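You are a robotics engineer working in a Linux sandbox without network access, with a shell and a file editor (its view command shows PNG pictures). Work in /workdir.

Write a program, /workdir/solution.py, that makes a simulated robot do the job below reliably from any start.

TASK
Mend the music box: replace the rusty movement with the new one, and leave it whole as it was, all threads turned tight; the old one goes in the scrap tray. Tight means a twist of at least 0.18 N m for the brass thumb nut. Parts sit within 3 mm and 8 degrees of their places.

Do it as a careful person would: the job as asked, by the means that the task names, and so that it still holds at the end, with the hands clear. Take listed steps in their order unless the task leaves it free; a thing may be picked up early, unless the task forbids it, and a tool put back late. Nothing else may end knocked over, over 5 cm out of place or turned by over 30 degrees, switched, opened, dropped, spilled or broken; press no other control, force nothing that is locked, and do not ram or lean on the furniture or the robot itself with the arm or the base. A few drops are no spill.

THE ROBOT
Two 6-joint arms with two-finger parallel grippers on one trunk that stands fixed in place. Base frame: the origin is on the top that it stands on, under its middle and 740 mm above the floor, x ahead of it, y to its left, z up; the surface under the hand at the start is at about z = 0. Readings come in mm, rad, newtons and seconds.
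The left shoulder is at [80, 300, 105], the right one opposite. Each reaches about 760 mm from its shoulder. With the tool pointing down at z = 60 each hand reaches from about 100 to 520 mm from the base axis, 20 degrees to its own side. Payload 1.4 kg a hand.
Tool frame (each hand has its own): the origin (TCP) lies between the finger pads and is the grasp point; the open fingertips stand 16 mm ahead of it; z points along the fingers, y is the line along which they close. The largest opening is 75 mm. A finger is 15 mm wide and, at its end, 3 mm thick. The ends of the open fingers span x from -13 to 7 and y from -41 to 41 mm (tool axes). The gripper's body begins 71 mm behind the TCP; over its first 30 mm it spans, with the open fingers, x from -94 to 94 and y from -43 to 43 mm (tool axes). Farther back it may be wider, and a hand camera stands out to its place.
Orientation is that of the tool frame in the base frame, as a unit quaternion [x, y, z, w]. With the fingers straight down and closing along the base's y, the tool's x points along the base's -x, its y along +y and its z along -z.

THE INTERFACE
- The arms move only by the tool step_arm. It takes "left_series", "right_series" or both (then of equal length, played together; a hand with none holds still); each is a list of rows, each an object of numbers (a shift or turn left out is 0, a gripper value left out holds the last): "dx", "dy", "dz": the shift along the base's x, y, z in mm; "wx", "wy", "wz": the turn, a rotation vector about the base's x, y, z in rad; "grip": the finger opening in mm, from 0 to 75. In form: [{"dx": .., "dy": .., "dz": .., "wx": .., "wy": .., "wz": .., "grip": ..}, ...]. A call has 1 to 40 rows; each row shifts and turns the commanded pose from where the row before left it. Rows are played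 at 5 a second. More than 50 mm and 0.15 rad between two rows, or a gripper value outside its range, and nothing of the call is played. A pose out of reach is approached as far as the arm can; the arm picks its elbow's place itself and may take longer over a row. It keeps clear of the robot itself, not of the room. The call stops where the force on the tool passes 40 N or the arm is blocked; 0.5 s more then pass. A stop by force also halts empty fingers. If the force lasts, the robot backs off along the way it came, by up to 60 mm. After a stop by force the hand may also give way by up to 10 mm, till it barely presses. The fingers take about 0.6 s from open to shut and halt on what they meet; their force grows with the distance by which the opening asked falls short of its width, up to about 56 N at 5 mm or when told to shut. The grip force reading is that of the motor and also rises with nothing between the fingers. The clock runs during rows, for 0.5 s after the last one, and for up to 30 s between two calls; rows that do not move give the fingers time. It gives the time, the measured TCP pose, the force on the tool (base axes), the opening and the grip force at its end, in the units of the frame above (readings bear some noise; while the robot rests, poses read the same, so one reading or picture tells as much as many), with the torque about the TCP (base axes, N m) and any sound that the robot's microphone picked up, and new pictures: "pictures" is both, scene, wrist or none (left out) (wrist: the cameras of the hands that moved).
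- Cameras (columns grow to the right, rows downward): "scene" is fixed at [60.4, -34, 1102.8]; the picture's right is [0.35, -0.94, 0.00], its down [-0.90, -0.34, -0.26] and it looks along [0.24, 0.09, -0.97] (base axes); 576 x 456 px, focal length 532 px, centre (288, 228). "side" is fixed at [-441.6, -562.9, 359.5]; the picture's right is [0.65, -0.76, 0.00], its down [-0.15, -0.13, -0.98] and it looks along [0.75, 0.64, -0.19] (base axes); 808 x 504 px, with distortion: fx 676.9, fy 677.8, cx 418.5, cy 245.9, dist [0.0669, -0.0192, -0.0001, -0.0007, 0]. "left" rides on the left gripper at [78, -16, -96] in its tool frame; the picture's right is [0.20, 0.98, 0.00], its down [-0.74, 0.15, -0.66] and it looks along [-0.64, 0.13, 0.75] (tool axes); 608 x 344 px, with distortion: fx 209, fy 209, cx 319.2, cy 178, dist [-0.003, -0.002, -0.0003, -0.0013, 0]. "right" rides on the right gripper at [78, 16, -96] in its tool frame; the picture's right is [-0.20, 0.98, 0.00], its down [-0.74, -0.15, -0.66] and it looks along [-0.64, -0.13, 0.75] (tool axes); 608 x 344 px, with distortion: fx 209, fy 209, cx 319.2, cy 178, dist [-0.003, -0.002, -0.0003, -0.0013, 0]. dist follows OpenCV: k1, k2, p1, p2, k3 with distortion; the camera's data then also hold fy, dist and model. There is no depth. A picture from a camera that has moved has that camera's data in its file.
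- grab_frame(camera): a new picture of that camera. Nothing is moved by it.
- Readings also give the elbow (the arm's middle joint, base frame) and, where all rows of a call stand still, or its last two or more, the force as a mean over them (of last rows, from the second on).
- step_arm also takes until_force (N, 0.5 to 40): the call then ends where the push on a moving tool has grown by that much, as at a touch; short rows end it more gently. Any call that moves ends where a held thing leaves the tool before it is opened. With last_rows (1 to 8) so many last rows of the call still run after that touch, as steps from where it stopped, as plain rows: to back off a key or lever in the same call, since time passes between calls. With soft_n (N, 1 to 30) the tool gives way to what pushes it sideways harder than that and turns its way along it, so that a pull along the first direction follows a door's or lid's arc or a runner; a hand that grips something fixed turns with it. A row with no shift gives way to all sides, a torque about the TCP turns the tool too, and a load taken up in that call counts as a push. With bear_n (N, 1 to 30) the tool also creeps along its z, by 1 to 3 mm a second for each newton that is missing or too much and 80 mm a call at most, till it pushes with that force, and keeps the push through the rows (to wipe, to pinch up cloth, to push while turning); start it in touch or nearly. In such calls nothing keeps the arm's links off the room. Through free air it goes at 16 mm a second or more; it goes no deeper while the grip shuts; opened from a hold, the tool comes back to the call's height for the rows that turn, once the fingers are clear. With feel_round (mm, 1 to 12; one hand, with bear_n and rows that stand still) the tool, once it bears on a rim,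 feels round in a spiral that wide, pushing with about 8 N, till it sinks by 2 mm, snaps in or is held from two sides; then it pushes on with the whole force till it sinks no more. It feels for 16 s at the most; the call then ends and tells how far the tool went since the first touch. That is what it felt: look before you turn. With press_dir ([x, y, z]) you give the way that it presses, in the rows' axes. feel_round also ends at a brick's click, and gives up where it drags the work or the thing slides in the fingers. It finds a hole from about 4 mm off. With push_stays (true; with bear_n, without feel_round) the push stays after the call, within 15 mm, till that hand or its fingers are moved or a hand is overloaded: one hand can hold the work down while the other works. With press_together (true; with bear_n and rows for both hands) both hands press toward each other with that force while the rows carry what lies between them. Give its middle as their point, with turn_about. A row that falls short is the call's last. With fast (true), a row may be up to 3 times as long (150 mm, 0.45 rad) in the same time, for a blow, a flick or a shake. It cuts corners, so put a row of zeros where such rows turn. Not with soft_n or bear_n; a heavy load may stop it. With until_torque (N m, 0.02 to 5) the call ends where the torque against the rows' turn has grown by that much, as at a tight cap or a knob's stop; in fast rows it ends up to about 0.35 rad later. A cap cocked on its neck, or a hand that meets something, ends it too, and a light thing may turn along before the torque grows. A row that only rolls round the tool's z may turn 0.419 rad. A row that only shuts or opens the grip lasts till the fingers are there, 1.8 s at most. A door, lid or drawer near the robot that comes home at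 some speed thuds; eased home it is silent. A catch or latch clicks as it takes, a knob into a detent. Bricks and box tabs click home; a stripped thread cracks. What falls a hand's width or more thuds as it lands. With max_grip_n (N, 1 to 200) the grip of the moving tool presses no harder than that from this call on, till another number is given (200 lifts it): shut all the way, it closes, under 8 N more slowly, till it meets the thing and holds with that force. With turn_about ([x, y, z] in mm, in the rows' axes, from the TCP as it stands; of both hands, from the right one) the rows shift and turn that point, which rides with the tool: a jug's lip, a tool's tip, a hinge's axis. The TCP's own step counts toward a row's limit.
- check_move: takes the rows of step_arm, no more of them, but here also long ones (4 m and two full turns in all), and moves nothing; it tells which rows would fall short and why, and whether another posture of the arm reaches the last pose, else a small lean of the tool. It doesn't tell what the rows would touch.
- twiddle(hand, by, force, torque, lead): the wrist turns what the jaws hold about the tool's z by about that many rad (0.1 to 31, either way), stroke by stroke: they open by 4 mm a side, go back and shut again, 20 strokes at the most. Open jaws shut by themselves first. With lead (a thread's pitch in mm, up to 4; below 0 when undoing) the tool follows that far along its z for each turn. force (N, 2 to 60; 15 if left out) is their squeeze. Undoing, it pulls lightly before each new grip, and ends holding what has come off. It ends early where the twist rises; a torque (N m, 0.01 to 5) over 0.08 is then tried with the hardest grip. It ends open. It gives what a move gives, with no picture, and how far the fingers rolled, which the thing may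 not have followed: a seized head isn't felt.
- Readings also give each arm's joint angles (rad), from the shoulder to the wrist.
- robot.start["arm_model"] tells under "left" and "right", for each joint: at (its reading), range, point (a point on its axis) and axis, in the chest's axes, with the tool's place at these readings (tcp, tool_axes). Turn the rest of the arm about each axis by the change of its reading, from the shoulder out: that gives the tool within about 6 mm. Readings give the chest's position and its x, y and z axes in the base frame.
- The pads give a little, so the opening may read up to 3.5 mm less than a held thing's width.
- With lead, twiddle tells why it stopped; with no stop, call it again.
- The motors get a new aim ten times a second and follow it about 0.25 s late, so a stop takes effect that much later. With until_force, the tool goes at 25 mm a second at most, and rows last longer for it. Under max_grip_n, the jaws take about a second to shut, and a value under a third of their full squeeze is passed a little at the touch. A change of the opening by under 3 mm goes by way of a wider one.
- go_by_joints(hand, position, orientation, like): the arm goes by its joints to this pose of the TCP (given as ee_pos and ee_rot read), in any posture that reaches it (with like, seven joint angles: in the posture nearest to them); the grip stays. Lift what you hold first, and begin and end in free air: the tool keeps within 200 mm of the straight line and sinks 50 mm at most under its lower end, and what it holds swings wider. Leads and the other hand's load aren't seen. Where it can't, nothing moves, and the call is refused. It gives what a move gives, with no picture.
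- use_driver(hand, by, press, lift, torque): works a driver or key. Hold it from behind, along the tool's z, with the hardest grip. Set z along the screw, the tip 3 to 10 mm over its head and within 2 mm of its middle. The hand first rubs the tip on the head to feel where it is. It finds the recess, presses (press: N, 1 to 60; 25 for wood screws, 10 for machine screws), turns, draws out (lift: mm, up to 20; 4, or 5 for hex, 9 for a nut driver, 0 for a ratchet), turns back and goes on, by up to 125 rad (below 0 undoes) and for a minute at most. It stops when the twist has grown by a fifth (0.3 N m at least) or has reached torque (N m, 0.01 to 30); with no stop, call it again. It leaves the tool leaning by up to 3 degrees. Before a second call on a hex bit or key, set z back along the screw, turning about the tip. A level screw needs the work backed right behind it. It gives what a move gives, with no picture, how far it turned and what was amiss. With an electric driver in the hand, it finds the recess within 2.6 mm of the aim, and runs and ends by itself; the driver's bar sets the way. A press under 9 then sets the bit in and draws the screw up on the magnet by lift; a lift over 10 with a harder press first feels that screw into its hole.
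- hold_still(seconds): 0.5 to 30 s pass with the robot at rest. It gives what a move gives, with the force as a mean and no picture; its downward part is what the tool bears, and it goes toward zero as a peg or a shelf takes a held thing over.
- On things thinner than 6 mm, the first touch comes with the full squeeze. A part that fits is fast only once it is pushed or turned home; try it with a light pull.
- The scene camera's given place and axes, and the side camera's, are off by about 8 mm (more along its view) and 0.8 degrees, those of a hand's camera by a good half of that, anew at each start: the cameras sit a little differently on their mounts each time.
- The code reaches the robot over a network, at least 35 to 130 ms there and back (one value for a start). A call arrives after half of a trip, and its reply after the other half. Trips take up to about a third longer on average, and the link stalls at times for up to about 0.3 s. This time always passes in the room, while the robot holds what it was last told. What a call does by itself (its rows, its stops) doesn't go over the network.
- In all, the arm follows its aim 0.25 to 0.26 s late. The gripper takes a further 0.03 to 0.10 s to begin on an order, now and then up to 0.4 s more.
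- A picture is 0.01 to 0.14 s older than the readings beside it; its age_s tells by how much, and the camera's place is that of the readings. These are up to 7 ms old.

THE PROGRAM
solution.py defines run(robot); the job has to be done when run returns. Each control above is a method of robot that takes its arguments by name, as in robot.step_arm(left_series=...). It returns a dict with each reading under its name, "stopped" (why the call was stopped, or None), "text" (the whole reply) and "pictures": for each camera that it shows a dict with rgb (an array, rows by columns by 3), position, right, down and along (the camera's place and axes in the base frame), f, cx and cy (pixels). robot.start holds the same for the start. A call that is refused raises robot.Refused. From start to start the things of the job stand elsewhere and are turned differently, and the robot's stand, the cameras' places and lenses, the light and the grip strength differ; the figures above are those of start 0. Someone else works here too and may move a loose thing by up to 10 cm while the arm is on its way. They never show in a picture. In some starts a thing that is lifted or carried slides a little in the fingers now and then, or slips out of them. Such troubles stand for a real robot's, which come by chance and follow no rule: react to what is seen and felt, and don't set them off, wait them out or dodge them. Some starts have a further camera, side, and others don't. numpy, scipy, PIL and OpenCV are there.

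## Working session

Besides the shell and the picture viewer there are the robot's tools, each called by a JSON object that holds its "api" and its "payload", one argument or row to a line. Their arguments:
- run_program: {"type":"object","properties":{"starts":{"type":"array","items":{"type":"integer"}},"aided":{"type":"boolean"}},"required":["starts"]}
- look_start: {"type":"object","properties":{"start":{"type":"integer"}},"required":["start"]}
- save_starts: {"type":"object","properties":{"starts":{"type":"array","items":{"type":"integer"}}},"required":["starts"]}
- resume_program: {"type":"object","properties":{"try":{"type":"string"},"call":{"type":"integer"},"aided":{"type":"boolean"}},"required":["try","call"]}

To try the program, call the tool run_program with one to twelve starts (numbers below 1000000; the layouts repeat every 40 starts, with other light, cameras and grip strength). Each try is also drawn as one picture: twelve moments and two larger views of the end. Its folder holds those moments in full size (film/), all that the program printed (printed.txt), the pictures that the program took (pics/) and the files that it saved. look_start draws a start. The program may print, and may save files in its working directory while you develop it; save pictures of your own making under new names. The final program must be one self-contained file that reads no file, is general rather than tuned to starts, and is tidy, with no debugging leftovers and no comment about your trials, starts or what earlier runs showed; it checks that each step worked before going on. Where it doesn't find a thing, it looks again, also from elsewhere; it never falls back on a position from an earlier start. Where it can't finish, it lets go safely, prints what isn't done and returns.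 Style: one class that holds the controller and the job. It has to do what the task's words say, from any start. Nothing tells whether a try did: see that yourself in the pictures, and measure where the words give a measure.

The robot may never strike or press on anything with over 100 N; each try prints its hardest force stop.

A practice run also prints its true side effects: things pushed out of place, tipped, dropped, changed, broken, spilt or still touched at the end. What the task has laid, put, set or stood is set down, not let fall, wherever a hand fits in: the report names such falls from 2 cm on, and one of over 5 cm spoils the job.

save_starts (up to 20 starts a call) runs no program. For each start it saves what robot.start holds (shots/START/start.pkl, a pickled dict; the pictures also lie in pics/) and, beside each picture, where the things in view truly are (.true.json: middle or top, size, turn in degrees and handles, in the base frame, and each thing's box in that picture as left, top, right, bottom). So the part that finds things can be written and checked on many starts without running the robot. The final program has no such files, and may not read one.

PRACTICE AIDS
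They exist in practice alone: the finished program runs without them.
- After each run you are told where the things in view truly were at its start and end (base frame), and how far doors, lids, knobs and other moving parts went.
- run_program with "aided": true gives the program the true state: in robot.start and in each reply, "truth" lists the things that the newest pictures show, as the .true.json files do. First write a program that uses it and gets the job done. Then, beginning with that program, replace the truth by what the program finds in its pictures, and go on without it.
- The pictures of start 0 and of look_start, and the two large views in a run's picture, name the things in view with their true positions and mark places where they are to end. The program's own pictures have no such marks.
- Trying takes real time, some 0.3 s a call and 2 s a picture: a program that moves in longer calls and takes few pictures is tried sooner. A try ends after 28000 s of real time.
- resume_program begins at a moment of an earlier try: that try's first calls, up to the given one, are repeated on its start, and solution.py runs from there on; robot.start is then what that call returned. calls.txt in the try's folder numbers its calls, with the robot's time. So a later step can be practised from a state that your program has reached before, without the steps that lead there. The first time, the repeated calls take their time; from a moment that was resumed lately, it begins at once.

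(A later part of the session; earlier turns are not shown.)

```bash
cd /workdir; cat src/d_ctl.py
```

```text
class Mender:
    """Keeps one estimate of the arms' errors and of where everything is, and does the job by it."""

    def __init__(self, robot):
        self.robot = robot
        self.now = robot.start
        self.arms = {hand: arm_of(robot.start, hand) for hand in HANDS}
        self.feet = shape([moved(pose(arm["foot"]), solid) for arm in self.arms.values()
                           for solid in (block(-35, 35, -35, 35, 0, 130, "mask"), block(-35, 35, -100, 100, 0, 4, "mask"))])
        self.joints = {hand: self.read_joints(hand) for hand in HANDS}
        self.aim = {hand: self.read_pose(hand) for hand in HANDS}
        self.sag = {hand: np.zeros(6) for hand in HANDS}
        self.drag = {hand: np.array([0.005, 0.007, 0.009, 0.005, 0.004, 0.005]) for hand in HANDS}
        self.state, self.cov = np.zeros(SIZE), np.zeros((SIZE, SIZE))
        self.frames, self.parent = {}, {}
        self.active, self.view, self.calibrated = None, None, set()
        self.unsure, self.lost, self.astray = {"new movement", "tray"}, set(), {}
        self.failed = []
        self.spindle = "rusty movement"
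        self.wound = dict.fromkeys(("left nut", "right nut"), TURNS * 2 * np.pi - 0.3)
        for hand in HANDS:
            self.loosen(hand, [0.035] * 6)
            self.loosen(hand + " play", [PLAY] * 6)
        for camera, picture in robot.start["pictures"].items():
            frame = view_of(picture)["frame"]
            if camera in HANDS:
                self.enter(camera + " camera", camera, inv(self.read_pose(camera)) @ frame, [3, 3, 6] + [0.008] * 3)
            else:
                self.enter(camera + " camera", None, frame, [8, 8, 15] + [0.014] * 3)

    # ------------------------------------------------------------ the estimate

    def read_pose(self, hand):
        return pose(self.now[hand + "_ee_pos"], Rotation.from_quat(self.now[hand + "_ee_rot"]).as_matrix())

    def read_joints(self, hand):
        read = np.array(self.now[hand + "_joint angles"])[JOINTS]
        finer = joints_for(self.arms[hand], self.read_pose(hand), read)
        return read if finer is None else finer

    def opening(self, hand):
        return float(self.now[hand + "_grip_width"])

    def take(self, reply):
        """Takes over the readings of a reply; what is known of the joints' play fades as they move."""
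        self.now = reply
        for hand in HANDS:
            joints, keep = self.read_joints(hand), np.ones(SIZE)
            keep[SLOT[hand + " play"]] = np.exp(-np.abs(joints - self.joints[hand]) / 0.3)
            self.state *= keep
            self.cov = self.cov * np.outer(keep, keep) + np.diag((1 - keep ** 2) * PLAY ** 2)
            self.joints[hand] = joints
        return reply

    def offset(self, hand):
        return self.state[SLOT[hand]] + self.state[SLOT[hand + " play"]]

    def where(self, name):
        """The true pose of a hand, camera or thing, and its change with the estimate."""
        change = np.zeros((6, SIZE))
        if name is None:
            return np.eye(4), change
        if name in HANDS:
            frame, rates, _ = forward(self.arms[name], self.joints[name] + self.offset(name))
            change[:, SLOT[name]] = change[:, SLOT[name + " play"]] = carried(pose(axes=frame[:3, :3])) @ rates
            return frame, change
        base, change = self.where(self.parent[name])
        change = carried(self.frames[name]) @ change
        change[:, SLOT[name]] += np.eye(6)
        return base @ self.frames[name], change

    def at(self, name):
        return self.where(name)[0]

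    def relative(self, name, base):
        (frame, change), (origin, origin_change) = self.where(name), self.where(base)
        frame = inv(origin) @ frame
        return frame, change - carried(frame) @ origin_change

    def root(self, name):
        return name if self.parent.get(name) is None else self.root(self.parent[name])

    def held(self, hand):
        return next((name for name in SHAPES if self.parent.get(name) == hand), None)

    def loosen(self, name, spread):
        self.cov[SLOT[name], SLOT[name]] += spread if np.ndim(spread) == 2 else spread_of(spread)

    def enter(self, name, parent, frame, spread):
        """Puts a thing into the estimate afresh."""
        self.frames[name], self.parent[name] = frame, parent
        self.cov[SLOT[name]] = self.cov[:, SLOT[name]] = 0
        self.loosen(name, spread)

    def attach(self, name, parent, spread):
        """From now on a thing rides on another, where it is now, give or take the spread."""
        self.frames[name], change = self.relative(name, parent)
        self.parent[name] = parent
        self.cov[SLOT[name]] = change @ self.cov
        self.cov[:, SLOT[name]] = self.cov @ change.T
        self.loosen(name, spread)

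    def learn(self, name, base, measured, information, pull=0.0):
        """A Kalman step on the measured pose of one thing in the frame of another."""
        total = np.zeros(SIZE)
        for _ in range(2):
            frame, change = self.relative(name, base)
            gain = self.cov @ change.T @ np.linalg.inv(np.eye(6) + information @ change @ self.cov @ change.T)
            step = gain @ (pull + information @ (step_of(inv(frame) @ measured) + change @ total)) - total
            total += step
            self.state += step
            self.frames = {other: frame @ nudge(step[SLOT[other]]) for other, frame in self.frames.items()}
        self.cov = self.cov - gain @ information @ change @ self.cov
        self.cov = (self.cov + self.cov.T) / 2

    def know(self, name, base, frame, spread, axes=np.eye(4)):
        self.learn(name, base, frame, spread_of(1 / np.array(spread), axes))

    # ------------------------------------------------------------ seeing

    def picture(self, camera):
        return view_of(self.robot.grab_frame(camera=camera)["pictures"][camera])

    def robot_shape(self, hands=HANDS):
        solids = []
        for hand in hands:
            frame, _, joints = forward(self.arms[hand], self.joints[hand] + self.offset(hand))
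            chain = [self.arms[hand]["foot"], joints[1], joints[2], joints[3], joints[5]]
            solids += [rod(a, b, 42) for a, b in zip(chain, chain[1:])]
            solids.append(moved(frame, block(-110, 20, -70, 70, -140, 0, "mask")))
        return shape(solids)

    def scenery(self, camera, without=()):
        """What a camera should see, as (shape, pose in the camera); the robot comes first."""
        back = inv(self.at(camera + " camera"))
        if camera in HANDS:
            own = shape(finger_solids(self.opening(camera), "mask")), back @ self.at(camera)
        else:
            own = self.robot_shape(), back
        return [own, (FIXTURES, back)] + [(SHAPES[name], back @ self.at(name))
                                          for name in SHAPES if name in self.frames and name not in without]

    def marks(self, camera, view, name, spacing=3.0, clear=2.0):
        return outline(view, SHAPES[name], self.relative(name, camera + " camera")[0], self.scenery(camera, [name]),
                       spacing, clear)

    def match(self, camera, view, name, doubt=0.0):
        """Fits a thing to a picture near its estimate: the pose, its evidence and its merit, or None if not in view."""
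        guess, change = self.relative(name, camera + " camera")
        cov, others = change @ self.cov @ change.T + doubt, self.scenery(camera, [name])
        rough = self.marks(camera, view, name, 2.0 if kind(name) in ROUND else 5.0, 1.0)
        if len(rough["points"]) < 10:
            return None
        if name == "board":
            for rider in [other for other in ("case", "cover") if self.root(other) == name]:
                more = self.marks(camera, view, rider, 5.0, 1.0)
                more["points"] = apply(self.relative(rider, name)[0], more["points"])
                rough = {key: np.concatenate([rough[key], more[key]], -2) for key in rough}
        return refine(view, SHAPES[name], others, guess, cov, align(view, rough, guess, cov)[0])

    def measure(self, camera, view, name, doubt=None):
        """Learns a thing's pose from a picture and gives the merit; it has shifted within a doubt if that fits far better."""
        fit = self.match(camera, view, name)
        other = None if doubt is None else self.match(camera, view, name, doubt)
        if other and other[3] > max(1.2 * (fit[3] if fit else 0) + 0.04, SEEN):
            self.loosen(name, doubt)
            fit = other
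        if fit and fit[3] > SEEN:
            self.learn(name, camera + " camera", *fit[:3])
        return fit[3] if fit else 0.0

    def look(self, hand, *names):
        """Measures the box, what is on it or in the hand, and the named things, which may have shifted; gives the merits."""
        self.view, held = self.picture(hand), self.held(hand)
        self.loosen(hand + " play", [PLAY / 2] * 6)
        doubts = {name: spread_of([2.5, 2.5, 3, 0.04, 0.04, 0.04]) for name in names}
        if held:
            self.loosen(held, [0.3, 0.3, 0.3, 0.008, 0.008, 0.008])
            doubts[held] = spread_of([3, 0.3, 5, 0.01, 0.09, 0.01], inv(PADS) @ self.frames[held])
        return {name: self.measure(hand, self.view, name, doubts.get(name)) for name in SHAPES
                if name in self.frames and (self.root(name) in ("board", hand) or name in names)}

    def bearers(self, name):
        """What a part may have fallen on."""
        return [other for other in SHAPES if other in self.frames and name in self.astray and kind(other) not in (kind(name), "nut")
                and (self.root(other) == "board" or other in ("tray", "mat"))]

    def shot(self, camera, view, name, centre):
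        """A view made ready for a search for this thing."""
        frame, bearers = self.at(camera + " camera"), self.bearers(name) * (camera in HANDS)
        barred = self.scenery(camera, [name, "mat", *bearers]) + [(self.feet, inv(frame))] * (camera in HANDS)
        return ready(view, frame, np.multiply(centre, (1.0, 1, 0)), self.scenery(camera, [name]), barred,
                     self.scenery(camera, set(SHAPES) - set(bearers))[2:])

    def spot(self, camera, shots, name, body, stands, centre, reach, enough, seeds=()):
        """Looks for a thing in shots of one camera, and enters it if it shows well enough, in two of them if there are more."""
        centre, under = np.multiply(centre, (1.0, 1, 0)), [self.thing(other) for other in {"mat", *self.bearers(name)} & set(self.frames)]
        fall = functools.partial(let_fall, POINTS[name], height=relief(under, centre)) if name in SEATS and max(reach) < 300 else None
        found, spin = [(0.0, None)], 0.12 * (len(stands) > 1)
        for shot in shots:
            for number, frame in enumerate([*seeds, *hunt(shot, body, stands, centre, reach, fall)]):
                perched = apply(frame, POINTS[name])[:, 2].min() > 6 or 0.1 < tilt(frame) < 1.5
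                free = name in SEATS and (perched or kind(name) == "movement" and frame[2, 3] > 1)
                frame, grades = polish(shot, body, frame, spin, free)
                if len(shots) > 1 and grades[0] > enough:
                    grades = (grades + max((polish(other, body, frame, spin, free)[1] for other in shots if other is not shot), key=sum)) / 2
                favour = 1.15 if number < len(seeds) else 0.9 if perched else 1
                if favour * grades[0] > enough:
                    found.append((favour * grades[0] * (0.5 + grades[1]), frame))
        frame = max(found, key=lambda entry: entry[0])[1]
        if frame is None:
            return False
        rough = name in SEATS and (tilt(frame) > 0.3 or gap(apply(frame, POINTS[name]), under) < 8)
        near, level = 3 if camera in HANDS else 5, pose(axes=frame[:3, :3])
        self.enter(name, None, frame, spread_of([300, 300, *([3, 0.07, 0.07] if rough else [0.1, 0.002, 0.002]), 1], level))
        self.know(name, camera + " camera", inv(self.at(camera + " camera")) @ frame,
                  [near, near, np.inf, np.inf, np.inf, 0.06], level)
        return True

    def survey(self, views):
        for camera, view in views.items():
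            for name, (body, centre, reach, yaws) in SURVEY.items():
                if name not in self.frames:
                    self.spot(camera, [self.shot(camera, view, name, centre)], name, body,
                              [upright((0, 0, 0), yaw) for yaw in yaws], centre, reach, 0.2 if name == "leaflet" else 0.35)
                    if name == "board" and name in self.frames:
                        self.enter("case", "board", CASE, [0.8, 0.8, 0.05, 0.001, 0.001, 0.01])
                        for part in SEATS:
                            if part != "new movement":
                                self.enter(part, *self.seat(part), self.play_of(part))
        return [name for name in SURVEY if name not in self.frames]

    def calibrate(self, hand):
        """Learns where the hand's camera sits from the fingers' outline, then the arm's errors from views of the box."""
        for opening in (20, 50, 75):
            self.jaws(hand, opening)
            view, body = self.picture(hand), shape(finger_solids(self.opening(hand), "finger"))
            guess, change = self.relative(hand, hand + " camera")
            cov = change @ self.cov @ change.T
            frame = align(view, outline(view, body, guess, spacing=5), guess, cov, tries=3000)[0]
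            fit = refine(view, body, (), guess, cov, frame, (4, 3, 2))
            if fit and fit[3] > SEEN:
                self.learn(hand, hand + " camera", *fit[:3])
        good = 0
        for swing, back in ((0, 130), (0.9, 60), (-0.9, 40), (0.4, 100), (-0.4, 100), (0, 200)):
            if good < 3 and self.peek(hand, self.at("board")[:3, 3], swing, back, 170):
                good += self.look(hand)["board"] > SEEN
        if good < 2:
            raise RuntimeError("the %s hand can't make out the box" % hand)
        self.calibrated.add(hand)

    def peek(self, hand, place, swing, back, height):
        """Brings the hand to where its camera sees a place, from as near as it can. Tells whether it could."""
        for distance in sorted(range(0, 340, 20), key=lambda distance: abs(distance - back)):
            for yaw in bearing(self.arms[hand], place) + swing * np.array([1, 0.5]):
                tool = pointing(place * (1, 1, 0) - toward(yaw) * distance + UP * height, yaw)
                joints = self.reach(hand, tool, 0.3)
                if joints is not None and radius(self.arms[hand], tool[:3, 3]) > 130 and self.room(hand, [joints]) > 20:
                    self.travel(hand, tool, lean=0.3)
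                    return True
        return False

    # ------------------------------------------------------------ moving

    def play(self, hand, path, grip=None, rest=0, free=False, **options):
        """Commands a path of joint angles, ahead of it by the joints' sag and drag, which free moves teach."""
        arm, size = self.arms[hand], 3 if options.get("fast") else 1
        way, last, aim, rows = np.zeros(6), self.joints[hand], self.aim[hand], []
        for joints in path:
            way, last = np.clip(way + (joints - last) / 0.003, -1, 1), joints
            ahead = joints + self.sag[hand] + self.drag[hand] * way
            before, aim = aim, forward(arm, np.clip(ahead, *(arm["range"] + (0.005, -0.005)).T))[0]
            rows += rows_between(before, aim, size)
        rows += [dict(dx=0.0) for _ in range(rest)]
        if grip is not None:
            rows[0]["grip"] = float(grip)
        for n in range(0, len(rows), 40):
            reply = self.take(self.robot.step_arm(**{hand + "_series": rows[n:n + 40]}, **options))
            if reply["stopped"] or "out of reach" in reply["text"]:
                self.aim[hand] = self.read_pose(hand)
                if "until_torque" in options:
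                    return False
                raise RuntimeError("a move ended early: %s" % (reply["stopped"] or "out of reach"))
        self.aim[hand] = aim
        if free:
            miss = np.clip(last - self.joints[hand], -0.02, 0.02) * (np.abs(way) > 0.99)
            self.sag[hand] = np.clip(self.sag[hand] + 0.6 * miss, -0.04, 0.04)
            self.drag[hand] = np.clip(self.drag[hand] + 0.12 * miss * way, 0.002, 0.03)
        return True

    def jaws(self, hand, opening, force=200):
        """Works the fingers with the command back on the arm, so that the hand doesn't creep meanwhile."""
        before, self.aim[hand] = self.aim[hand], forward(self.arms[hand], self.joints[hand] + self.sag[hand])[0]
        rows = rows_between(before, self.aim[hand]) + [dict(grip=float(opening))]
        self.take(self.robot.step_arm(**{hand + "_series": rows}, max_grip_n=force))
        return self.opening(hand)

    def slack(self, hand, joints):
        """How far motor angles are from the end of their range, and the true angles from their stops."""
        both, limits = np.array([joints, joints + self.offset(hand)]), self.arms[hand]["range"]
        return np.minimum(both - limits[:, 0], limits[:, 1] - both).min()

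    def reach(self, hand, goal, lean=0.0, margin=0.04):
        """Motor angles for a true tool pose; the fingers may lean outward by so much where the wrist needs it."""
        arm, angle = self.arms[hand], 0.0
        axis = toward(bearing(arm, goal[:3, 3]) - np.pi / 2)
        while angle <= lean:
            tool = pose((goal @ TIPS)[:3, 3], turn(axis * angle) @ goal[:3, :3]) @ inv(TIPS)
            near = np.linalg.norm(apply(tool, (-44, 0, -230)) - arm["foot"] - UP * 105) < 560
            joints = joints_for(arm, tool) if near else None
            short = 0.1 if joints is None else margin - self.slack(hand, joints - self.offset(hand))
            if short < 0:
                return joints - self.offset(hand)
            angle += max(0.01, short / 2)
        return None

    def between(self, hand, a, b, pace=30.0):
        """Joint angles from a to b, one set for each row."""
        shift = forward(self.arms[hand], a)[0] - forward(self.arms[hand], b)[0]
        n = int(max(np.linalg.norm(shift[:3, 3]), np.abs(b - a).max() * 280) / pace) + 1
        return list(np.linspace(a, b, n + 1)[1:])

    def line(self, hand, a, b, pace, lean=0.0):
        """Joint angles along a straight line between two true poses."""
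        shift, swing = b[:3, 3] - a[:3, 3], turn_of(b @ inv(a))
        n = int(max(np.linalg.norm(shift), np.linalg.norm(swing) * 200) / pace) + 1
        path = [self.reach(hand, pose(a[:3, 3] + shift * s, turn(swing * s) @ a[:3, :3]), lean, 0.015)
                for s in np.arange(1, n + 1) / n]
        if any(joints is None for joints in path):
            raise RuntimeError("a straight move is out of reach")
        return path

    def slide(self, hand, *goals, pace=6.0, lean=0.0, **options):
        """Moves straight from one true pose to the next."""
        poses = [self.at(hand), *goals]
        self.play(hand, sum((self.line(hand, a, b, pace, lean) for a, b in zip(poses, goals)), []), rest=1, **options)

    def miss(self, hand, joints):
        """How far the fingertips are from where these motor angles would put them: sideways, in height, and turned."""
        here, goal = self.at(hand) @ TIPS, forward(self.arms[hand], joints + self.offset(hand))[0] @ TIPS
        shift = here[:3, 3] - goal[:3, 3]
        return np.array([np.hypot(*shift[:2]), abs(shift[2]), np.linalg.norm(turn_of(here @ inv(goal)))])

    def settle(self, hand, goal, within, tries=4):
        """Brings the tool onto a true pose, each time from the same side, so that friction acts alike."""
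        back = np.array([0.007, -0.013, -0.015, 0.012, 0.008 * HANDS[hand], 0.012])
        want = self.line(hand, goal, goal, 1, 0.3)[0]
        for _ in range(tries):
            if (self.miss(hand, want) < (within, 2, within / 60)).all():
                break
            self.play(hand, [want + back * share for share in (1, 1, 0.6, 0.3, 0.1, 0)], rest=1, free=True)

    def thing(self, name):
        return SHAPES[name], self.at(name)

    def obstacles(self, hand, without=()):
        """All that a hand has to keep clear of: the other arm, the arms' feet and the table, then the rest."""
        other = next(name for name in HANDS if name != hand)
        return [(body, np.eye(4)) for body in (self.robot_shape([other]), self.feet, TABLE, FIXTURES)] + [
            self.thing(name) for name in SHAPES
            if name in self.frames and self.root(name) not in (hand, *without) and name not in without]

    def room(self, hand, path, opening=75):
        """The least distance of the hand and its load from anything along a path."""
        points, name = hand_points(opening), self.held(hand)
        if name:
            points = np.vstack([points, apply(self.frames[name], POINTS[name])])
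        frames = np.array([forward(self.arms[hand], joints + self.offset(hand))[0] for joints in path])
        return gap(apply(frames, points), self.obstacles(hand))

    def travel(self, hand, goal, grip=None, lean=0.0):
        """Goes up, across and down to a true pose, no higher than is needed to clear everything."""
        here, opening, best = self.at(hand), max(self.opening(hand), grip or 0), None
        if self.reach(hand, goal, lean, 0.0) is None:
            raise RuntimeError("a pose is out of reach")
        for height in np.arange(max(here[2, 3], goal[2, 3]), 280, 12):
            tops = [raised(frame, height - frame[2, 3]) for frame in (here, goal)]
            a, b = (self.reach(hand, top, 0.7, 0.0) for top in tops)
            if a is None or b is None:
                break
            tucked = np.r_[(a[0] + b[0]) / 2, -0.25, 1.75, 1.45, 1.57, (a[5] + b[5]) / 2]
            for cost, across in ((0, self.between(hand, a, b)),
                                 (3, self.between(hand, a, tucked) + self.between(hand, tucked, b))):
                room = min(self.room(hand, across, opening), 14) - cost - height / 100
                if best is None or room > best[0]:
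                    best = (room, tops, across)
            if best[0] > 13.9 - height / 100 - 0.12:
                break
        if best is None:
            raise RuntimeError("there is no way to a pose")
        _, tops, across = best
        up = self.line(hand, here, tops[0], 20, 0.7) if tops[0][2, 3] > here[2, 3] + 1 else []
        down = self.line(hand, tops[1], goal, 15, 0.7) if tops[1][2, 3] > goal[2, 3] + 1 else []
        self.play(hand, up + up[-1:] + across + across[-1:] * bool(down) + down, grip=grip, rest=1, free=True)

    def park(self, hand):
        arm = self.arms[hand]
        self.travel(hand, pointing(arm["foot"] + toward(0.9 * arm["side"]) * 240 + UP * 150, 0.9 * arm["side"]), lean=0.3)

    def use(self, hand):
        """Gives the work to a hand: the other one gets out of its way."""
        if self.active not in (hand, None):
            self.park(self.active)
        self.active = hand
        if hand not in self.calibrated:
            self.calibrate(hand)
```

```bash
cd /workdir; sed -n 1,310p src/e_job.py
```

```text
    # ------------------------------------------------------------ planning

    def seat(self, name):
        parent, frame = SEATS[name][:2]
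        return self.spindle if parent == "spindle" else parent, frame

    def play_of(self, name):
        play = SEATS[name][2]
        return [play, play, 0.2, 0.003, 0.003, 0.001 if kind(name) in ROUND else play / 40]

    def goals(self, name, base):
        """The poses that put a part in the tray or in its place on the box, the one that it had first."""
        if base == "tray":
            return [self.at("tray") @ upright(UP * 4, n * np.pi / 2) for n in range(4)]
        parent, frame = self.seat(name)
        return [self.at(parent) @ frame @ upright(UP * 0, n * np.pi / 12) for n in range(24 if kind(name) in ROUND else 1)]

    def efforts(self, hand, name, tools, base=None):
        """How awkward each of these tool poses is for taking or leaving a part on a base; infinite if it can't be."""
        arm, known, keys = self.arms[hand], {}, [(np.round(tool, 2) + 0).tobytes() for tool in tools]
        obstacles, points = self.obstacles(hand, [name, base])[1:], hand_points(GRIPS[kind(name)][1])
        lift = SEATS[name][3][0] + 4 if base == "board" else 25
        for key, tool in dict(zip(keys, tools)).items():
            known[key], lean = np.inf, np.pi - tilt(tool)
            low = self.reach(hand, tool) if base != "board" or lean < 0.3 else None
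            high = None if low is None else self.reach(hand, raised(tool, lift), 0.15)
            if high is not None:
                room = gap(apply(np.array([raised(tool, by) for by in (0, lift, 60)]), points), obstacles)
                strain = np.linalg.norm(turn_of(forward(arm, high + self.offset(hand))[0] @ inv(tool)))
                if room > -1:
                    known[key] = (0.1 / min(self.slack(hand, low), self.slack(hand, high), 0.5) + 10 * strain + 3 * lean
                                  + 0.4 * max(-2 - apply(tool, points)[:, 2].min(), 0)
                                  + 12 / np.clip(room, 1, 30) + max(6 - room, 0) + max(190 - inmost(arm, tool), 0) / 25)
        return [known[key] for key in keys]

    def leaving(self, hand, name, base, grasps):
        """For each grasp and each goal, the effort of leaving a part there; dish and cone are best turned as they were."""
        tools = [goal @ grasp for grasp in grasps for goal in self.goals(name, base)]
        costs = np.reshape(self.efforts(hand, name, tools, base), (len(grasps), -1))
        costs[:, 1:] += name in ("dish", "cone")
        return costs

    def clear_of_body(self, hand, tool):
        """Asks the robot whether it would let a hand come to a pose near an arm's foot or the pole between them."""
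        arm, place = self.arms[hand], tool[:3, 3]
        nearest = min(self.arms.values(), key=lambda each: radius(each, place))
        if inmost(nearest, tool) > (215 if nearest is arm else 270) and np.hypot(*place[:2]) > 200:
            return True
        out, closer = bearing(arm, place), pose(-(4 if nearest is arm else 12) * toward(bearing(nearest, place)))
        way = [self.joints[hand]] + [self.reach(hand, frame, 0.3, 0.0) for frame in (
            pointing(arm["foot"] + toward(out) * 260 + UP * 140, out), raised(closer @ tool, 60), raised(closer @ tool, -4))]
        if any(joints is None for joints in way):
            return False
        path = sum((self.between(hand, a, b, 130) for a, b in zip(way, way[1:])), [])
        poses = [self.aim[hand]] + [forward(arm, joints)[0] for joints in path]
        rows = [rows_between(a, b, 100)[0] for a, b in zip(poses, poses[1:])]
        short = self.robot.check_move(**{hand + "_series": rows}).get(hand + " hand would fall short", "")
        return not {str(len(rows) - 1), str(len(rows))} & set(short.split("(")[0].replace(",", " ").split())

    def grasps(self, name, frame, base, goal_base):
        """Each hand's ways to hold a part that is at this pose, with the effort of leaving it at its goal so held, which is
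        RELAY if it can't. A toppled part is held from its top's side, so that it can be stood up."""
        yaws = np.array([-np.pi / 2, np.pi / 2] if name == "cover" else np.arange(24) * np.pi / 12)
        leans = (0, 0.25, 0.5) if kind(name) == "movement" and base != "board" else (0,)
        toppled = tilt(frame) > TOPPLED and name != "cover"
        if toppled:
            yaws, leans = yaws + np.arctan2(frame[2, 1], frame[2, 0]), np.outer((1, -1), tilt(frame) - np.arange(0.8, -0.5, -0.15)).ravel()
        elif base != "board" and frame[2, 3] > 5:
            leans = (0, 0.25, 0.5, -0.25, -0.5)
        point = np.subtract(GRIPS[kind(name)][0], PADS[:3, 3])
        grasps, ways = [pointing(point, yaw, lean) @ inv(PADS) for yaw in yaws for lean in leans], {}
        grasps = [grasp for grasp in grasps if not toppled or abs((frame @ grasp)[2, 1]) < 0.2
                  and LEANS[0] - 0.1 < lean_of(frame @ grasp) < LEANS[1] + 0.1]
        for hand in HANDS:
            later = ([12 * abs(overlean(grasp)) for grasp in grasps] if toppled else np.zeros(len(grasps)) if not goal_base
                     else np.minimum(self.leaving(hand, name, goal_base, grasps).min(1), RELAY))
            ways[hand] = list(zip(np.add(later, 0.3 * (hand != self.active)), grasps))
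        return ways

    def options(self, name, frame, base, ways):
        """The ways to take a part at a pose: (effort, hand, grasp)."""
        return [(cost + later, hand, grasp) for hand in HANDS for (later, grasp), cost in zip(
            ways[hand], self.efforts(hand, name, [frame @ grasp for _, grasp in ways[hand]], base)) if cost < np.inf]

    def base(self, name):
        """What a thing is on, other than the bare table."""
        if self.root(name) != name:
            return self.root(name)
        under = [other for other in ("tray", "mat") if other in self.frames and other != name]
        return next((other for other in under if gap(apply(self.at(name), POINTS[name]), [self.thing(other)]) < 1), None)

    def choose(self, name, goal_base):
        """Gives the work to the hand that suits a part best, and gives it and its grasp, if any. Ways that have failed count less."""
        def effort(option):
            return option[0] + sum(0.3 + 4 * (np.linalg.norm(turn_of(frame @ option[2] @ inv(tool))) < 0.3)
                                   for hand, tool in self.failed if hand == option[1])

        for _ in range(6):
            frame, base, active = self.at(name), self.base(name), self.active
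            for _, hand, grasp in sorted(self.options(name, frame, base, self.grasps(name, frame, base, goal_base)), key=effort):
                self.use(hand)
                if hand != active:
                    break
                if self.clear_of_body(hand, frame @ grasp):
                    return hand, grasp
                self.failed.append((hand, frame @ grasp))
        return None, None

    def free_spot(self, hand, name, goal_base):
        """A pose on the table for the part in the hand. With a goal, it is one from which some hand can take the part
        there; without, it leaves the ground between the arms free. It is as nearly upright as the hand can lean."""
        arm, here, grasp = self.arms[hand], self.at(name), inv(self.frames[name])
        stand = grounded(POINTS[name], pose(axes=turn(grasp[:3, 1] * overlean(grasp))))
        goal_base = None if overlean(grasp) else goal_base
        target = self.goals(name, goal_base)[0] if goal_base else here

        def detour(place):
            shared = 0 if goal_base else max(500 - max(radius(other, place) for other in self.arms.values()), 0)
            return (np.linalg.norm(place - here[:3, 3]) + np.linalg.norm(place - target[:3, 3])
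                    + 4 * max(abs(radius(arm, place) - 290) - 50, 0) + 8 * shared)

        ways = {other: [way for way in found if way[0] < RELAY]
                for other, found in self.grasps(name, np.eye(4), None, goal_base).items()}
        things, mat = self.obstacles(hand, ["mat"])[3:], [self.thing(mat) for mat in self.frames if mat == "mat"]
        best, tried = (np.inf, None), 0
        for place in sorted(grid(np.arange(110, 460, 25), np.arange(-425, 551, 25), [0]), key=detour):
            if not 200 < radius(arm, place) < 450 or gap(place, things) < 50:
                continue
            frames = [upright(place, heading(here) + n * np.pi / 8) @ stand for n in range(16)]
            frames = [frame for frame in frames for points in [apply(frame, POINTS[name])]
                      if gap(points, things) > 30 and gap(points, mat) > 12 and -460 < points[:, 1].min() < 500]
            costs = np.add(self.efforts(hand, name, [frame @ grasp for frame in frames]),
                           [0.1 * abs(wrap(heading(frame) - heading(here))) + 0.05 * tried for frame in frames])
            for cost, frame in sorted(zip(costs, frames), key=lambda entry: entry[0])[:8:2]:
                if cost < best[0] and goal_base:
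                    cost += min([option[0] for option in self.options(name, frame, None, ways)], default=np.inf)
                if cost < best[0] and self.clear_of_body(hand, frame @ grasp):
                    best = cost, frame
            tried += best[0] < np.inf
            if tried > 20 or tried > 4 and best[0] < (4 if goal_base else 2):
                break
        if best[1] is None:
            raise RuntimeError("there is no free spot for the " + name)
        return best[1]

    # ------------------------------------------------------------ finding loose things

    def find(self, camera, shots, name, centre, reach):
        """Looks for a thing again near a centre. One that lies in its place on the box rides on the box again."""
        parent, seat = self.seat(name) if name in SEATS else (name, None)
        placed, seeds = self.root(parent) == "board", [self.at(name)] * (name not in self.lost)
        if placed and name in self.astray and np.linalg.norm((self.at(parent) @ seat - pose(centre))[:2, 3]) < reach[0]:
            seeds += [self.at(parent) @ raised(seat, by) for by in np.arange(0, SEATS[name][3][-1] + 1, 5)]
        if not self.spot(camera, shots, name, SHAPES[name], stands(name, heading(self.at(name)), name in self.astray), centre,
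                         reach, 0.4 if camera in HANDS else 0.35, seeds):
            return False
        self.unsure.add(name)
        if placed:
            off = step_of(inv(seat) @ self.relative(name, parent)[0])
            if np.hypot(*off[:2]) < 4 and off[2] < SEATS[name][3][0] and np.hypot(*off[3:5]) < 0.25:
                self.attach(name, parent, [0] * 6)
        return True

    def confirm(self, hand, name):
        """Checks with the hand's camera that a loose thing is where it is taken to be, and finds it anew if not."""
        before = self.at(name)
        if name in self.unsure:
            self.look(hand)
        elif self.look(hand, name)[name] > least(name) + 0.1:
            return True
        if (self.find(hand, [self.shot(hand, self.view, name, before[:3, 3])], name, before[:3, 3], (130, 130))
                and self.measure(hand, self.view, name) > least(name)):
            self.unsure.discard(name)
            return np.abs(step_of(inv(before) @ self.at(name)) / [10, 10, 10, 0.2, 0.2, 0.25]).max() < 1
        self.enter(name, None, before, [5, 5, 3, 0.07, 0.07, 0.07])
        self.search(name)
        return False

    def search(self, name):
        """Looks for a thing that has gone astray: from several sides of where it last was, then with the fixed cameras."""
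        hand, shots = self.active, []
        last = self.astray.setdefault(name, self.at(name)[:3, 3])
        self.lost.add(name)
        self.attach(name, None, [0] * 6)
        if not self.held(hand):
            self.jaws(hand, 75)
        for swing in (1.2, 0, -1.2):
            if self.peek(hand, last, swing, 40, 150):
                self.look(hand)
                shots.append(self.shot(hand, self.view, name, last))
        if not any(self.find(hand, shots, name, last, (reach, reach)) for reach in (110, 260)):
            self.park(hand)
            views = {camera: self.picture(camera) for camera in ("scene", "side") if camera + " camera" in self.frames}
            if not any(self.find(camera, [self.shot(camera, view, name, MIDDLE)], name, MIDDLE, (280, 520)) for camera, view in views.items()):
                raise RuntimeError("the %s can't be found" % name)
            self.astray[name] = self.at(name)[:3, 3]
        self.lost.discard(name)

    # ------------------------------------------------------------ taking and leaving parts

    def above(self, name):
        """How far the tool has to rise from its grasp of a part for the fingertips to be well over it."""
        return SHAPES[name]["high"][2] - GRIPS[kind(name)][0][2] + TIP + 14

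    def approach(self, hand, name, grasp):
        """Brings the open fingers round a part. Tells whether it was still where the grasp was planned."""
        loose = self.root(name) == name
        self.travel(hand, raised(self.at(name) @ grasp, self.above(name) + 15 * loose), GRIPS[kind(name)][1], 0.5)
        if loose and not self.confirm(hand, name):
            return False
        if not loose:
            self.look(hand)
        goal = self.at(name) @ grasp
        self.slide(hand, raised(goal, self.above(name)), goal, lean=0.5, free=True)
        if self.look(hand, *[name] * loose)[name] < 0.7 * least(name) and loose:
            self.unsure.add(name)
            return False
        self.settle(hand, self.at(name) @ grasp, 1.5, 3)
        return True

    def grip(self, hand, name, force=None):
        """Closes the fingers on a part; a little higher or lower if they meet something wider or narrower."""
        _, opening, usual, width = GRIPS[kind(name)]
        for _ in range(3):
            excess = self.jaws(hand, 0, force or usual) - width
            if abs(excess) < 3:
                return
            self.jaws(hand, opening)
            self.slide(hand, raised(self.at(hand), 3 * np.sign(excess)), lean=0.2)
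        raise RuntimeError("the fingers didn't close on the " + name)

    def gripping(self, hand, name):
        width = GRIPS[kind(name)][3]
        return self.now[hand + "_grip_force"] > 5 and (4 if kind(name) in TAPERED else width - 3) < self.opening(hand) < width + 3

    def hold(self, hand, name):
        """Takes a gripped part as riding in the hand, midway between the fingers and flat on their pads."""
        self.astray.pop(name, None)
        self.failed = []
        self.attach(name, hand, [0.4, 0.4, 0.4, 0.01, 0.01, 0.01])
        frame, point = self.frames[name], np.subtract(GRIPS[kind(name)][0], PADS[:3, 3])
        across = frame[1, :3] * ((1, 0, 0) if name == "cover" else (1, 1, 0))
        square = Rotation.align_vectors([(0, 1, 0)], [frame[:3, :3] @ unit(across)])[0].as_matrix()
        self.frames[name] = pose(apply(frame, point) * (1, 0, 1), square @ frame[:3, :3]) @ pose(-point)

    def take_up(self, name, goal_base):
        """Takes a part into the hand that suits it best; a flat one with the fingertips down on what it lies on."""
        if kind(name) == "nut" and self.root(name) == "board":
            return self.unscrew(name)
        hand, grasp = self.choose(name, goal_base)
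        if hand is None:
            return self.draw_out(name)
        self.failed.append((hand, self.at(name) @ grasp))
        if not self.approach(hand, name, grasp):
            self.failed.pop()
        else:
            seated = self.root(name) == "board"
            self.grip(hand, name)
            if kind(name) in FLAT:
                self.jaws(hand, self.opening(hand) + 3.3)
                depth = (inv(self.at(name)) @ self.at(hand))[2, 3] - TIP
                self.slide(hand, self.at(hand) @ pose(UP * (np.clip(depth, 0, 8) + 2)), pace=3)
                self.grip(hand, name)
            self.hold(hand, name)
            self.slide(hand, raised(self.at(hand), SEATS[name][3][0] + 5 if seated else 20), lean=0.3)
            self.loosen("case", np.multiply([0.4, 0.4, 0, 0, 0, 0.004], seated))
            self.check_grip(hand, name)

    def draw_out(self, name):
        """Draws a fallen part that can't be grasped into the open, with shut fingers on its top."""
        points = apply(self.at(name), POINTS[name])
        top = np.r_[points.mean(0)[:2], points[np.hypot(*(points - points.mean(0))[:, :2].T) < 10, 2].max(initial=0)]
        things = self.obstacles(self.active, [name, "mat"])[1:2] + self.obstacles(self.active, [name, "mat"])[3:]
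        shift = max((toward(yaw) * 45 for yaw in np.arange(16) * np.pi / 8),
                    key=lambda shift: gap(points + shift, things) + 3 * gap(points + shift / 4, things))
        tools = [pointing(top + UP * (TIP - 4) - shift / 20, yaw) for yaw in np.arange(24) * np.pi / 12]
        cost, hand, tool = min(((first + last, hand, tool) for hand in HANDS for tool, first, last in zip(
            tools, self.efforts(hand, name, tools), self.efforts(hand, name, [pose(shift) @ tool for tool in tools]))),
            key=lambda entry: entry[0])
        if cost == np.inf or name not in self.astray or self.root(name) != name:
            raise RuntimeError("no hand can get at the " + name)
        self.use(hand)
        local = inv(self.at(name)) @ tool
        self.travel(hand, raised(tool, 40), 40, 0.5)
        if self.confirm(hand, name):
            self.jaws(hand, 0)
            start, end = self.at(name) @ local, pose(shift) @ self.at(name) @ local
            self.lost.add(name)
            self.slide(hand, raised(start, 12), start, start, end, raised(end, 30), lean=0.3)

    def check_grip(self, hand, name):
        """Sees how the part lies in the fingers now."""
        if not self.gripping(hand, name):
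            raise RuntimeError("the %s is not in the fingers" % name)
        self.look(hand)

    def release(self, hand, name, parent):
        self.jaws(hand, min(GRIPS[kind(name)][3] + 14, 75))
        self.attach(name, parent, [0.8, 0.8, 1, 0.03, 0.03, 0.001 if kind(name) in ROUND else 0.03])

    def set_down(self, hand, name, goal):
        """Lowers the part in the hand until it stands, lets go and rises."""
        self.travel(hand, raised(goal, 15) @ inv(self.frames[name]), lean=0.3)
        self.check_grip(hand, name)
        for depth in (6, 10, 14):
            self.slide(hand, raised(goal, -depth) @ inv(self.frames[name]), pace=4, lean=0.2)
            if self.at(name)[2, 3] - goal[2, 3] > 3 - depth:
                break
        self.release(hand, name, None)
```

```bash
cd /workdir; sed -n 311,600p src/e_job.py
```

```text
        if tilt(goal) > 0.1:
            self.lost.add(name)
        else:
            self.know(name, None, upright((*self.at(name)[:2, 3], goal[2, 3]), heading(self.at(name))),
                      [np.inf, np.inf, 0.05, 0.002, 0.002, np.inf])
        self.slide(hand, raised(self.at(hand), self.above(name)), pace=10, lean=0.5)
        if self.look(hand, name)[name] < least(name):
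            self.unsure.add(name)

    def fit(self, hand, name, goal):
        """Lowers the part in the hand into its place on the box, lets go and sees that it sits."""
        parent, seat = self.seat(name)
        local = inv(self.at(parent)) @ goal
        mouths, floor = SEATS[name][3], THREAD * (kind(name) == "nut")

        def over(by, shift=(0, 0, 0), yaw=0.0):
            return pose(shift) @ raised(self.at(parent) @ local, by) @ upright(UP * 0, yaw) @ inv(self.frames[name])

        def height():
            return (inv(local) @ self.relative(name, parent)[0])[2, 3]

        self.travel(hand, over(mouths[0] + 14), lean=0.4)
        self.check_grip(hand, name)
        for mouth in mouths:
            self.slide(hand, over(max(height() - 3, mouth + 5)), over(mouth + 5), lean=0.3, free=True)
            self.check_grip(hand, name)
            for shift in PROBES:
                self.settle(hand, over(mouth + 3.5, shift), 0.6)
                if not any(shift):
                    self.check_grip(hand, name)
                    self.settle(hand, over(mouth + 3.5), 0.6)
                self.slide(hand, over(mouth - 9, shift), pace=2, lean=0.3)
                if height() < mouth - 3:
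                    break
                self.slide(hand, over(mouth + 5, shift), lean=0.3)
            else:
                raise RuntimeError("the %s doesn't go in" % name)
        self.slide(hand, raised(self.at(hand), floor - 4 - height()), pace=4, lean=0.3)
        for attempt in range(4):
            if height() < floor + leeway(name)[1] and (attempt or name != "cover"):
                break
            hops = [over(floor + 1.5 + 3.5 * (-1) ** n, toward(0.9 * n + attempt) * 2.5, 0.02 * np.sin(0.6 * n + attempt))
                    for n in range(10)]
            self.slide(hand, *hops, over(floor - 3 - attempt), pace=8, lean=0.3)
        self.release(hand, name, parent)
        self.slide(hand, raised(self.at(hand), self.above(name)), pace=8, lean=0.5)
        self.loosen("case", [0.4, 0.4, 0, 0, 0, 0.004])
        self.inspect(hand, name, raised(local, floor))

    def inspect(self, hand, name, seat):
        """Sees that a part sits at this pose on what bears it, also from other sides if it shows badly or seems off."""
        parent, most = self.parent[name], leeway(name)
        for swing in (None, 1.2, -1.2):
            if swing is None or self.peek(hand, self.at(name)[:3, 3], swing, 60, 150):
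                merit = self.look(hand, name)[name]
                off = step_of(inv(seat) @ self.frames[name])
                off = np.array([np.hypot(*off[:2]), off[2], np.hypot(*off[3:5])])
                if merit > SEEN and (off < most).all():
                    break
        if (off > most).any():
            raise RuntimeError("the %s doesn't sit in its place" % name)
        self.know(name, parent, seat, self.play_of(name)[:5] + [np.inf])

    def deliver(self, hand, name, base):
        """Takes the part in the hand to the tray or the box, or failing that nearer to it. Tells whether it got there."""
        grasp = inv(self.frames[name])
        costs = self.leaving(hand, name, base, [grasp])[0] if base and abs(lean_of(grasp)) < 0.6 else [np.inf]
        if min(costs) > RELAY:
            self.set_down(hand, name, self.free_spot(hand, name, base))
            return base is None and name not in self.lost
        goal = min(zip(costs, self.goals(name, base)),
                   key=lambda entry: entry[0] + 0.1 * abs(wrap(heading(entry[1]) - heading(self.at(name)))))[1]
        if base == "board":
            self.fit(hand, name, goal)
            return True
        local = inv(self.at("tray")) @ goal
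        self.travel(hand, raised(goal, 40) @ inv(self.frames[name]), lean=0.4)
        if not self.confirm(hand, "tray"):
            return False
        self.set_down(hand, name, self.at("tray") @ local)
        return True

    def bring(self, name, base=None):
        """Brings a part to the box, the tray or a free spot on the table, whatever goes wrong on the way."""
        setbacks = 0
        for _ in range(24):
            hand = self.root(name)
            try:
                if name in self.lost or (not self.gripping(hand, name) if hand in HANDS else setbacks > 1):
                    setbacks = 0
                    self.search(name)
                elif hand not in HANDS:
                    self.take_up(name, base)
                    setbacks *= self.root(name) not in HANDS
                elif setbacks > 1:
                    setbacks = 0
                    self.set_down(hand, name, self.free_spot(hand, name, base))
                elif self.deliver(hand, name, base):
                    return
            except (RuntimeError, ValueError, self.robot.Refused) as setback:
                print("Trying again:", setback)
                setbacks += 1
        raise RuntimeError("the %s couldn't be moved" % name)

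    # ------------------------------------------------------------ the thumb nuts

    def swing(self, name):
        """The hand that can roll farthest round a nut, and the lowest and highest yaw of that roll."""
        place, best = apply(self.at("case") @ self.seat(name)[1], GRIPS["nut"][0]), (-np.inf, None, 0, 0)
        for hand, arm in self.arms.items():
            yaws = bearing(arm, place) + np.arange(-1.8, 1.81, 0.15)
            costs = self.efforts(hand, name, [pointing(place, yaw) for yaw in yaws], "board")
            for low in range(len(yaws)):
                for high in range(low + 5, len(yaws)):
                    worth = yaws[high] - yaws[low] - 0.3 * max(costs[low:high + 1]) - 0.1 * (hand != self.active)
                    best = max(best, (worth, hand, yaws[low], yaws[high]), key=lambda entry: entry[0])
        if best[1] is None:
            raise RuntimeError("no hand can turn the " + name)
        return best[1:]

    def come_to(self, name, end):
        """Brings a hand round a nut at one end of its roll: 0 for the lowest yaw, 1 for the highest."""
        self.use(self.swing(name)[0])
        hand, *ends = self.swing(name)
        self.use(hand)
        self.approach(hand, name, inv(self.at(name)) @ pointing(apply(self.at(name), GRIPS["nut"][0]), ends[end]))
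        return hand, *ends

    def roll(self, hand, name, start, end, lift=0.0, gripped=True, **options):
        """Rolls the hand round a nut from one yaw to another; a gripped nut follows its thread."""
        place, rise = apply(self.at(name), GRIPS["nut"][0]), gripped * (end - start) / (2 * np.pi) * PITCH
        n = int(abs(end - start) / 0.3) + 1
        path = [self.reach(hand, pointing(place + UP * (rise + lift) * share, start + (end - start) * share), 0.1, 0.0)
                for share in np.arange(1, n + 1) / n]
        if any(joints is None for joints in path):
            raise RuntimeError("the roll round the %s is out of reach" % name)
        whole = self.play(hand, path, fast=n > 1, free=not gripped, **options)
        self.frames[name] = raised(self.frames[name], rise * whole)
        return whole

    def regrip(self, hand, name, yaw, force=None):
        """Lets go of a nut, rolls round it to a yaw and grips it again."""
        self.jaws(hand, 36)
        out = bearing(self.arms[hand], self.at(name)[:3, 3])
        self.roll(hand, name, out + wrap(heading(self.at(hand)) + np.pi - out), yaw, gripped=False, rest=1)
        if force:
            self.settle(hand, pointing(apply(self.at(name), GRIPS["nut"][0]), yaw), 1.0, 2)
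        self.grip(hand, name, force)

    def unscrew(self, name):
        """Turns a nut to just short of its thread's end, then off."""
        hand, low, high = self.come_to(name, 0)
        self.grip(hand, name, 200)
        for stroke in range(int(self.wound[name] / (high - low)) + 6):
            angle, whole = self.wound[name] / max(np.ceil(self.wound[name] / (high - low)), 1), False
            if angle > 0.01:
                whole = self.roll(hand, name, low, low + angle, 1.0, **(dict(until_torque=0.25) if stroke else {}))
                self.wound[name] -= angle * whole
            last = not whole or self.wound[name] < 0.01
            self.regrip(hand, name, low + BACK * last)
            if last:
                if self.comes_off(hand, name, low, min(low + 3 * BACK, high)):
                    return
                self.regrip(hand, name, low)
        raise RuntimeError("the %s doesn't come off" % name)

    def comes_off(self, hand, name, low, high):
        """Turns a nut back a little, as it locks if it has caught the thread anew, then on and up. Tells whether it is free."""
        self.roll(hand, name, low + BACK, low)
        seat, grasp, level = self.frames[name], self.relative(name, hand)[0], self.at(hand)[2, 3]

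        def rise(by):
            self.slide(hand, raised(self.at(hand), level + by - self.at(hand)[2, 3]), pace=4, lean=0.3)

        if self.roll(hand, name, low, high, 6.0, until_torque=0.25):
            self.frames[name] = inv(self.at("case")) @ self.at(hand) @ grasp
            self.hold(hand, name)
            rise(12)
            if self.case_stands(hand, name):
                rise(22)
                self.check_grip(hand, name)
                return True
        rise(-1)
        self.enter(name, "case", seat, self.play_of(name))
        return False

    def case_stands(self, hand, name):
        """Whether a picture suits the case standing on its board better than hanging from this nut."""
        view, side, merits = self.picture(hand), np.sign(self.seat(name)[1][1, 3]), []
        self.loosen("case", [0.5, 0.5, 0, 0, 0, 0.005])
        self.measure(hand, view, "board")
        standing, edge = self.frames["case"], pose((0, -side * SHAPES["case"]["high"][1], 0))
        for angle in (0.07, 0.048, 0):
            self.frames["case"] = standing @ edge @ pose(axes=turn((side * angle, 0, 0))) @ inv(edge)
            merits.append(sum(fit[3] for part in ("case", "cover", self.spindle) if (fit := self.match(hand, view, part))))
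        return merits[-1] >= max(merits)

    def tighten(self, name):
        """Runs a nut down its stud with a light grip, then tightens it by small steps with the hardest."""
        hand, low, high = self.come_to(name, 1)
        running, seat = [], self.seat(name)[1]
        self.grip(hand, name)
        for _ in range(int((TURNS + 2) * 2 * np.pi / (high - low)) + 1):
            if not self.roll(hand, name, high, low, until_torque=0.15):
                break
            running.append(self.now[hand + "_wrist_torque"][2])
            self.frames[name][2, 3] = max(self.frames[name][2, 3], seat[2, 3])
            self.regrip(hand, name, high)
        self.regrip(hand, name, high, 200)
        twist, idle = 0.0, np.median(running or [0.1])
        for yaw in np.arange(high, max(low, high - 2.0), -0.08):
            self.roll(hand, name, yaw, yaw - 0.08, rest=2)
            twist = max(twist, self.now[hand + "_wrist_torque"][2] - idle)
            if twist > TIGHT:
                break
        self.jaws(hand, 40)
        self.slide(hand, raised(self.at(hand), self.above(name)), pace=8, lean=0.5)
        self.loosen("case", [0.6, 0.6, 0, 0, 0, 0.006])
        self.loosen(name, [0, 0, 1.5, 0, 0, 0])
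        self.look(hand)
        if twist < 0.22 or self.frames[name][2, 3] > seat[2, 3] + 2:
            raise RuntimeError("the %s isn't tight" % name)

    # ------------------------------------------------------------ the job

    def prepare(self):
        missing = self.survey({camera: view_of(picture) for camera, picture in self.robot.start["pictures"].items()
                               if camera == "scene"})
        for hand in HANDS:
            self.park(hand)
        if missing:
            missing = self.survey({camera: self.picture(camera) for camera in ("scene", "side") if camera + " camera" in self.frames})
        if set(missing) - {"mat", "leaflet"}:
            raise RuntimeError("not found: " + ", ".join(missing))

    def fasten(self, name):
        """Tightens a nut; if that fails twice, it is taken off and put on afresh."""
        for attempt in range(4):
            try:
                return self.tighten(name)
            except (RuntimeError, ValueError, self.robot.Refused) as setback:
                print("Trying again:", setback)
                self.jaws(self.active, GRIPS["nut"][1])
            if attempt == 1:
                risen = self.frames[name][2, 3] - self.seat(name)[1][2, 3]
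                self.wound[name] = max(TURNS - risen / PITCH - 1, 0) * 2 * np.pi
                self.bring(name, "board")
        raise RuntimeError("the %s couldn't be tightened" % name)

    def renew(self):
        self.bring("new movement", "board")
        self.spindle = "new movement"

    def steps(self):
        nuts, step = ["left nut", "right nut"], functools.partial
        return ([("find the things", self.prepare)]
                + [("take off the " + name, step(self.bring, name)) for name in ["cone", "dish"] + nuts + ["cover"]]
                + [("scrap the rusty movement", step(self.bring, "rusty movement", "tray")),
                   ("fit the new movement", self.renew), ("fit the cover", step(self.bring, "cover", "board"))]
                + [pair for name in nuts[::-1] for pair in (("fit the " + name, step(self.bring, name, "board")),
                                                            ("tighten the " + name, step(self.fasten, name)))]
                + [("fit the " + name, step(self.bring, name, "board")) for name in ("dish", "cone")]
                + [("clear the hands", lambda: self.park(self.active))])

    def give_up(self):
        """Sets down what a hand still holds and takes the hand away."""
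        hand = self.active
        try:
            name = hand and self.held(hand)
            if name and self.gripping(hand, name):
                self.set_down(hand, name, self.free_spot(hand, name, None))
            if hand:
                self.jaws(hand, 75)
                self.park(hand)
        except (RuntimeError, ValueError, self.robot.Refused) as setback:
            print("The hand couldn't be cleared:", setback)

    def mend(self):
        steps = self.steps()
        for number, (_, step) in enumerate(steps):
            try:
                step()
            except (RuntimeError, ValueError, self.robot.Refused) as setback:
                self.give_up()
                print("Stopped, as %s. Not done: %s." % (setback, "; ".join(label for label, _ in steps[number:])))
                return
        print("The music box is mended.")
```

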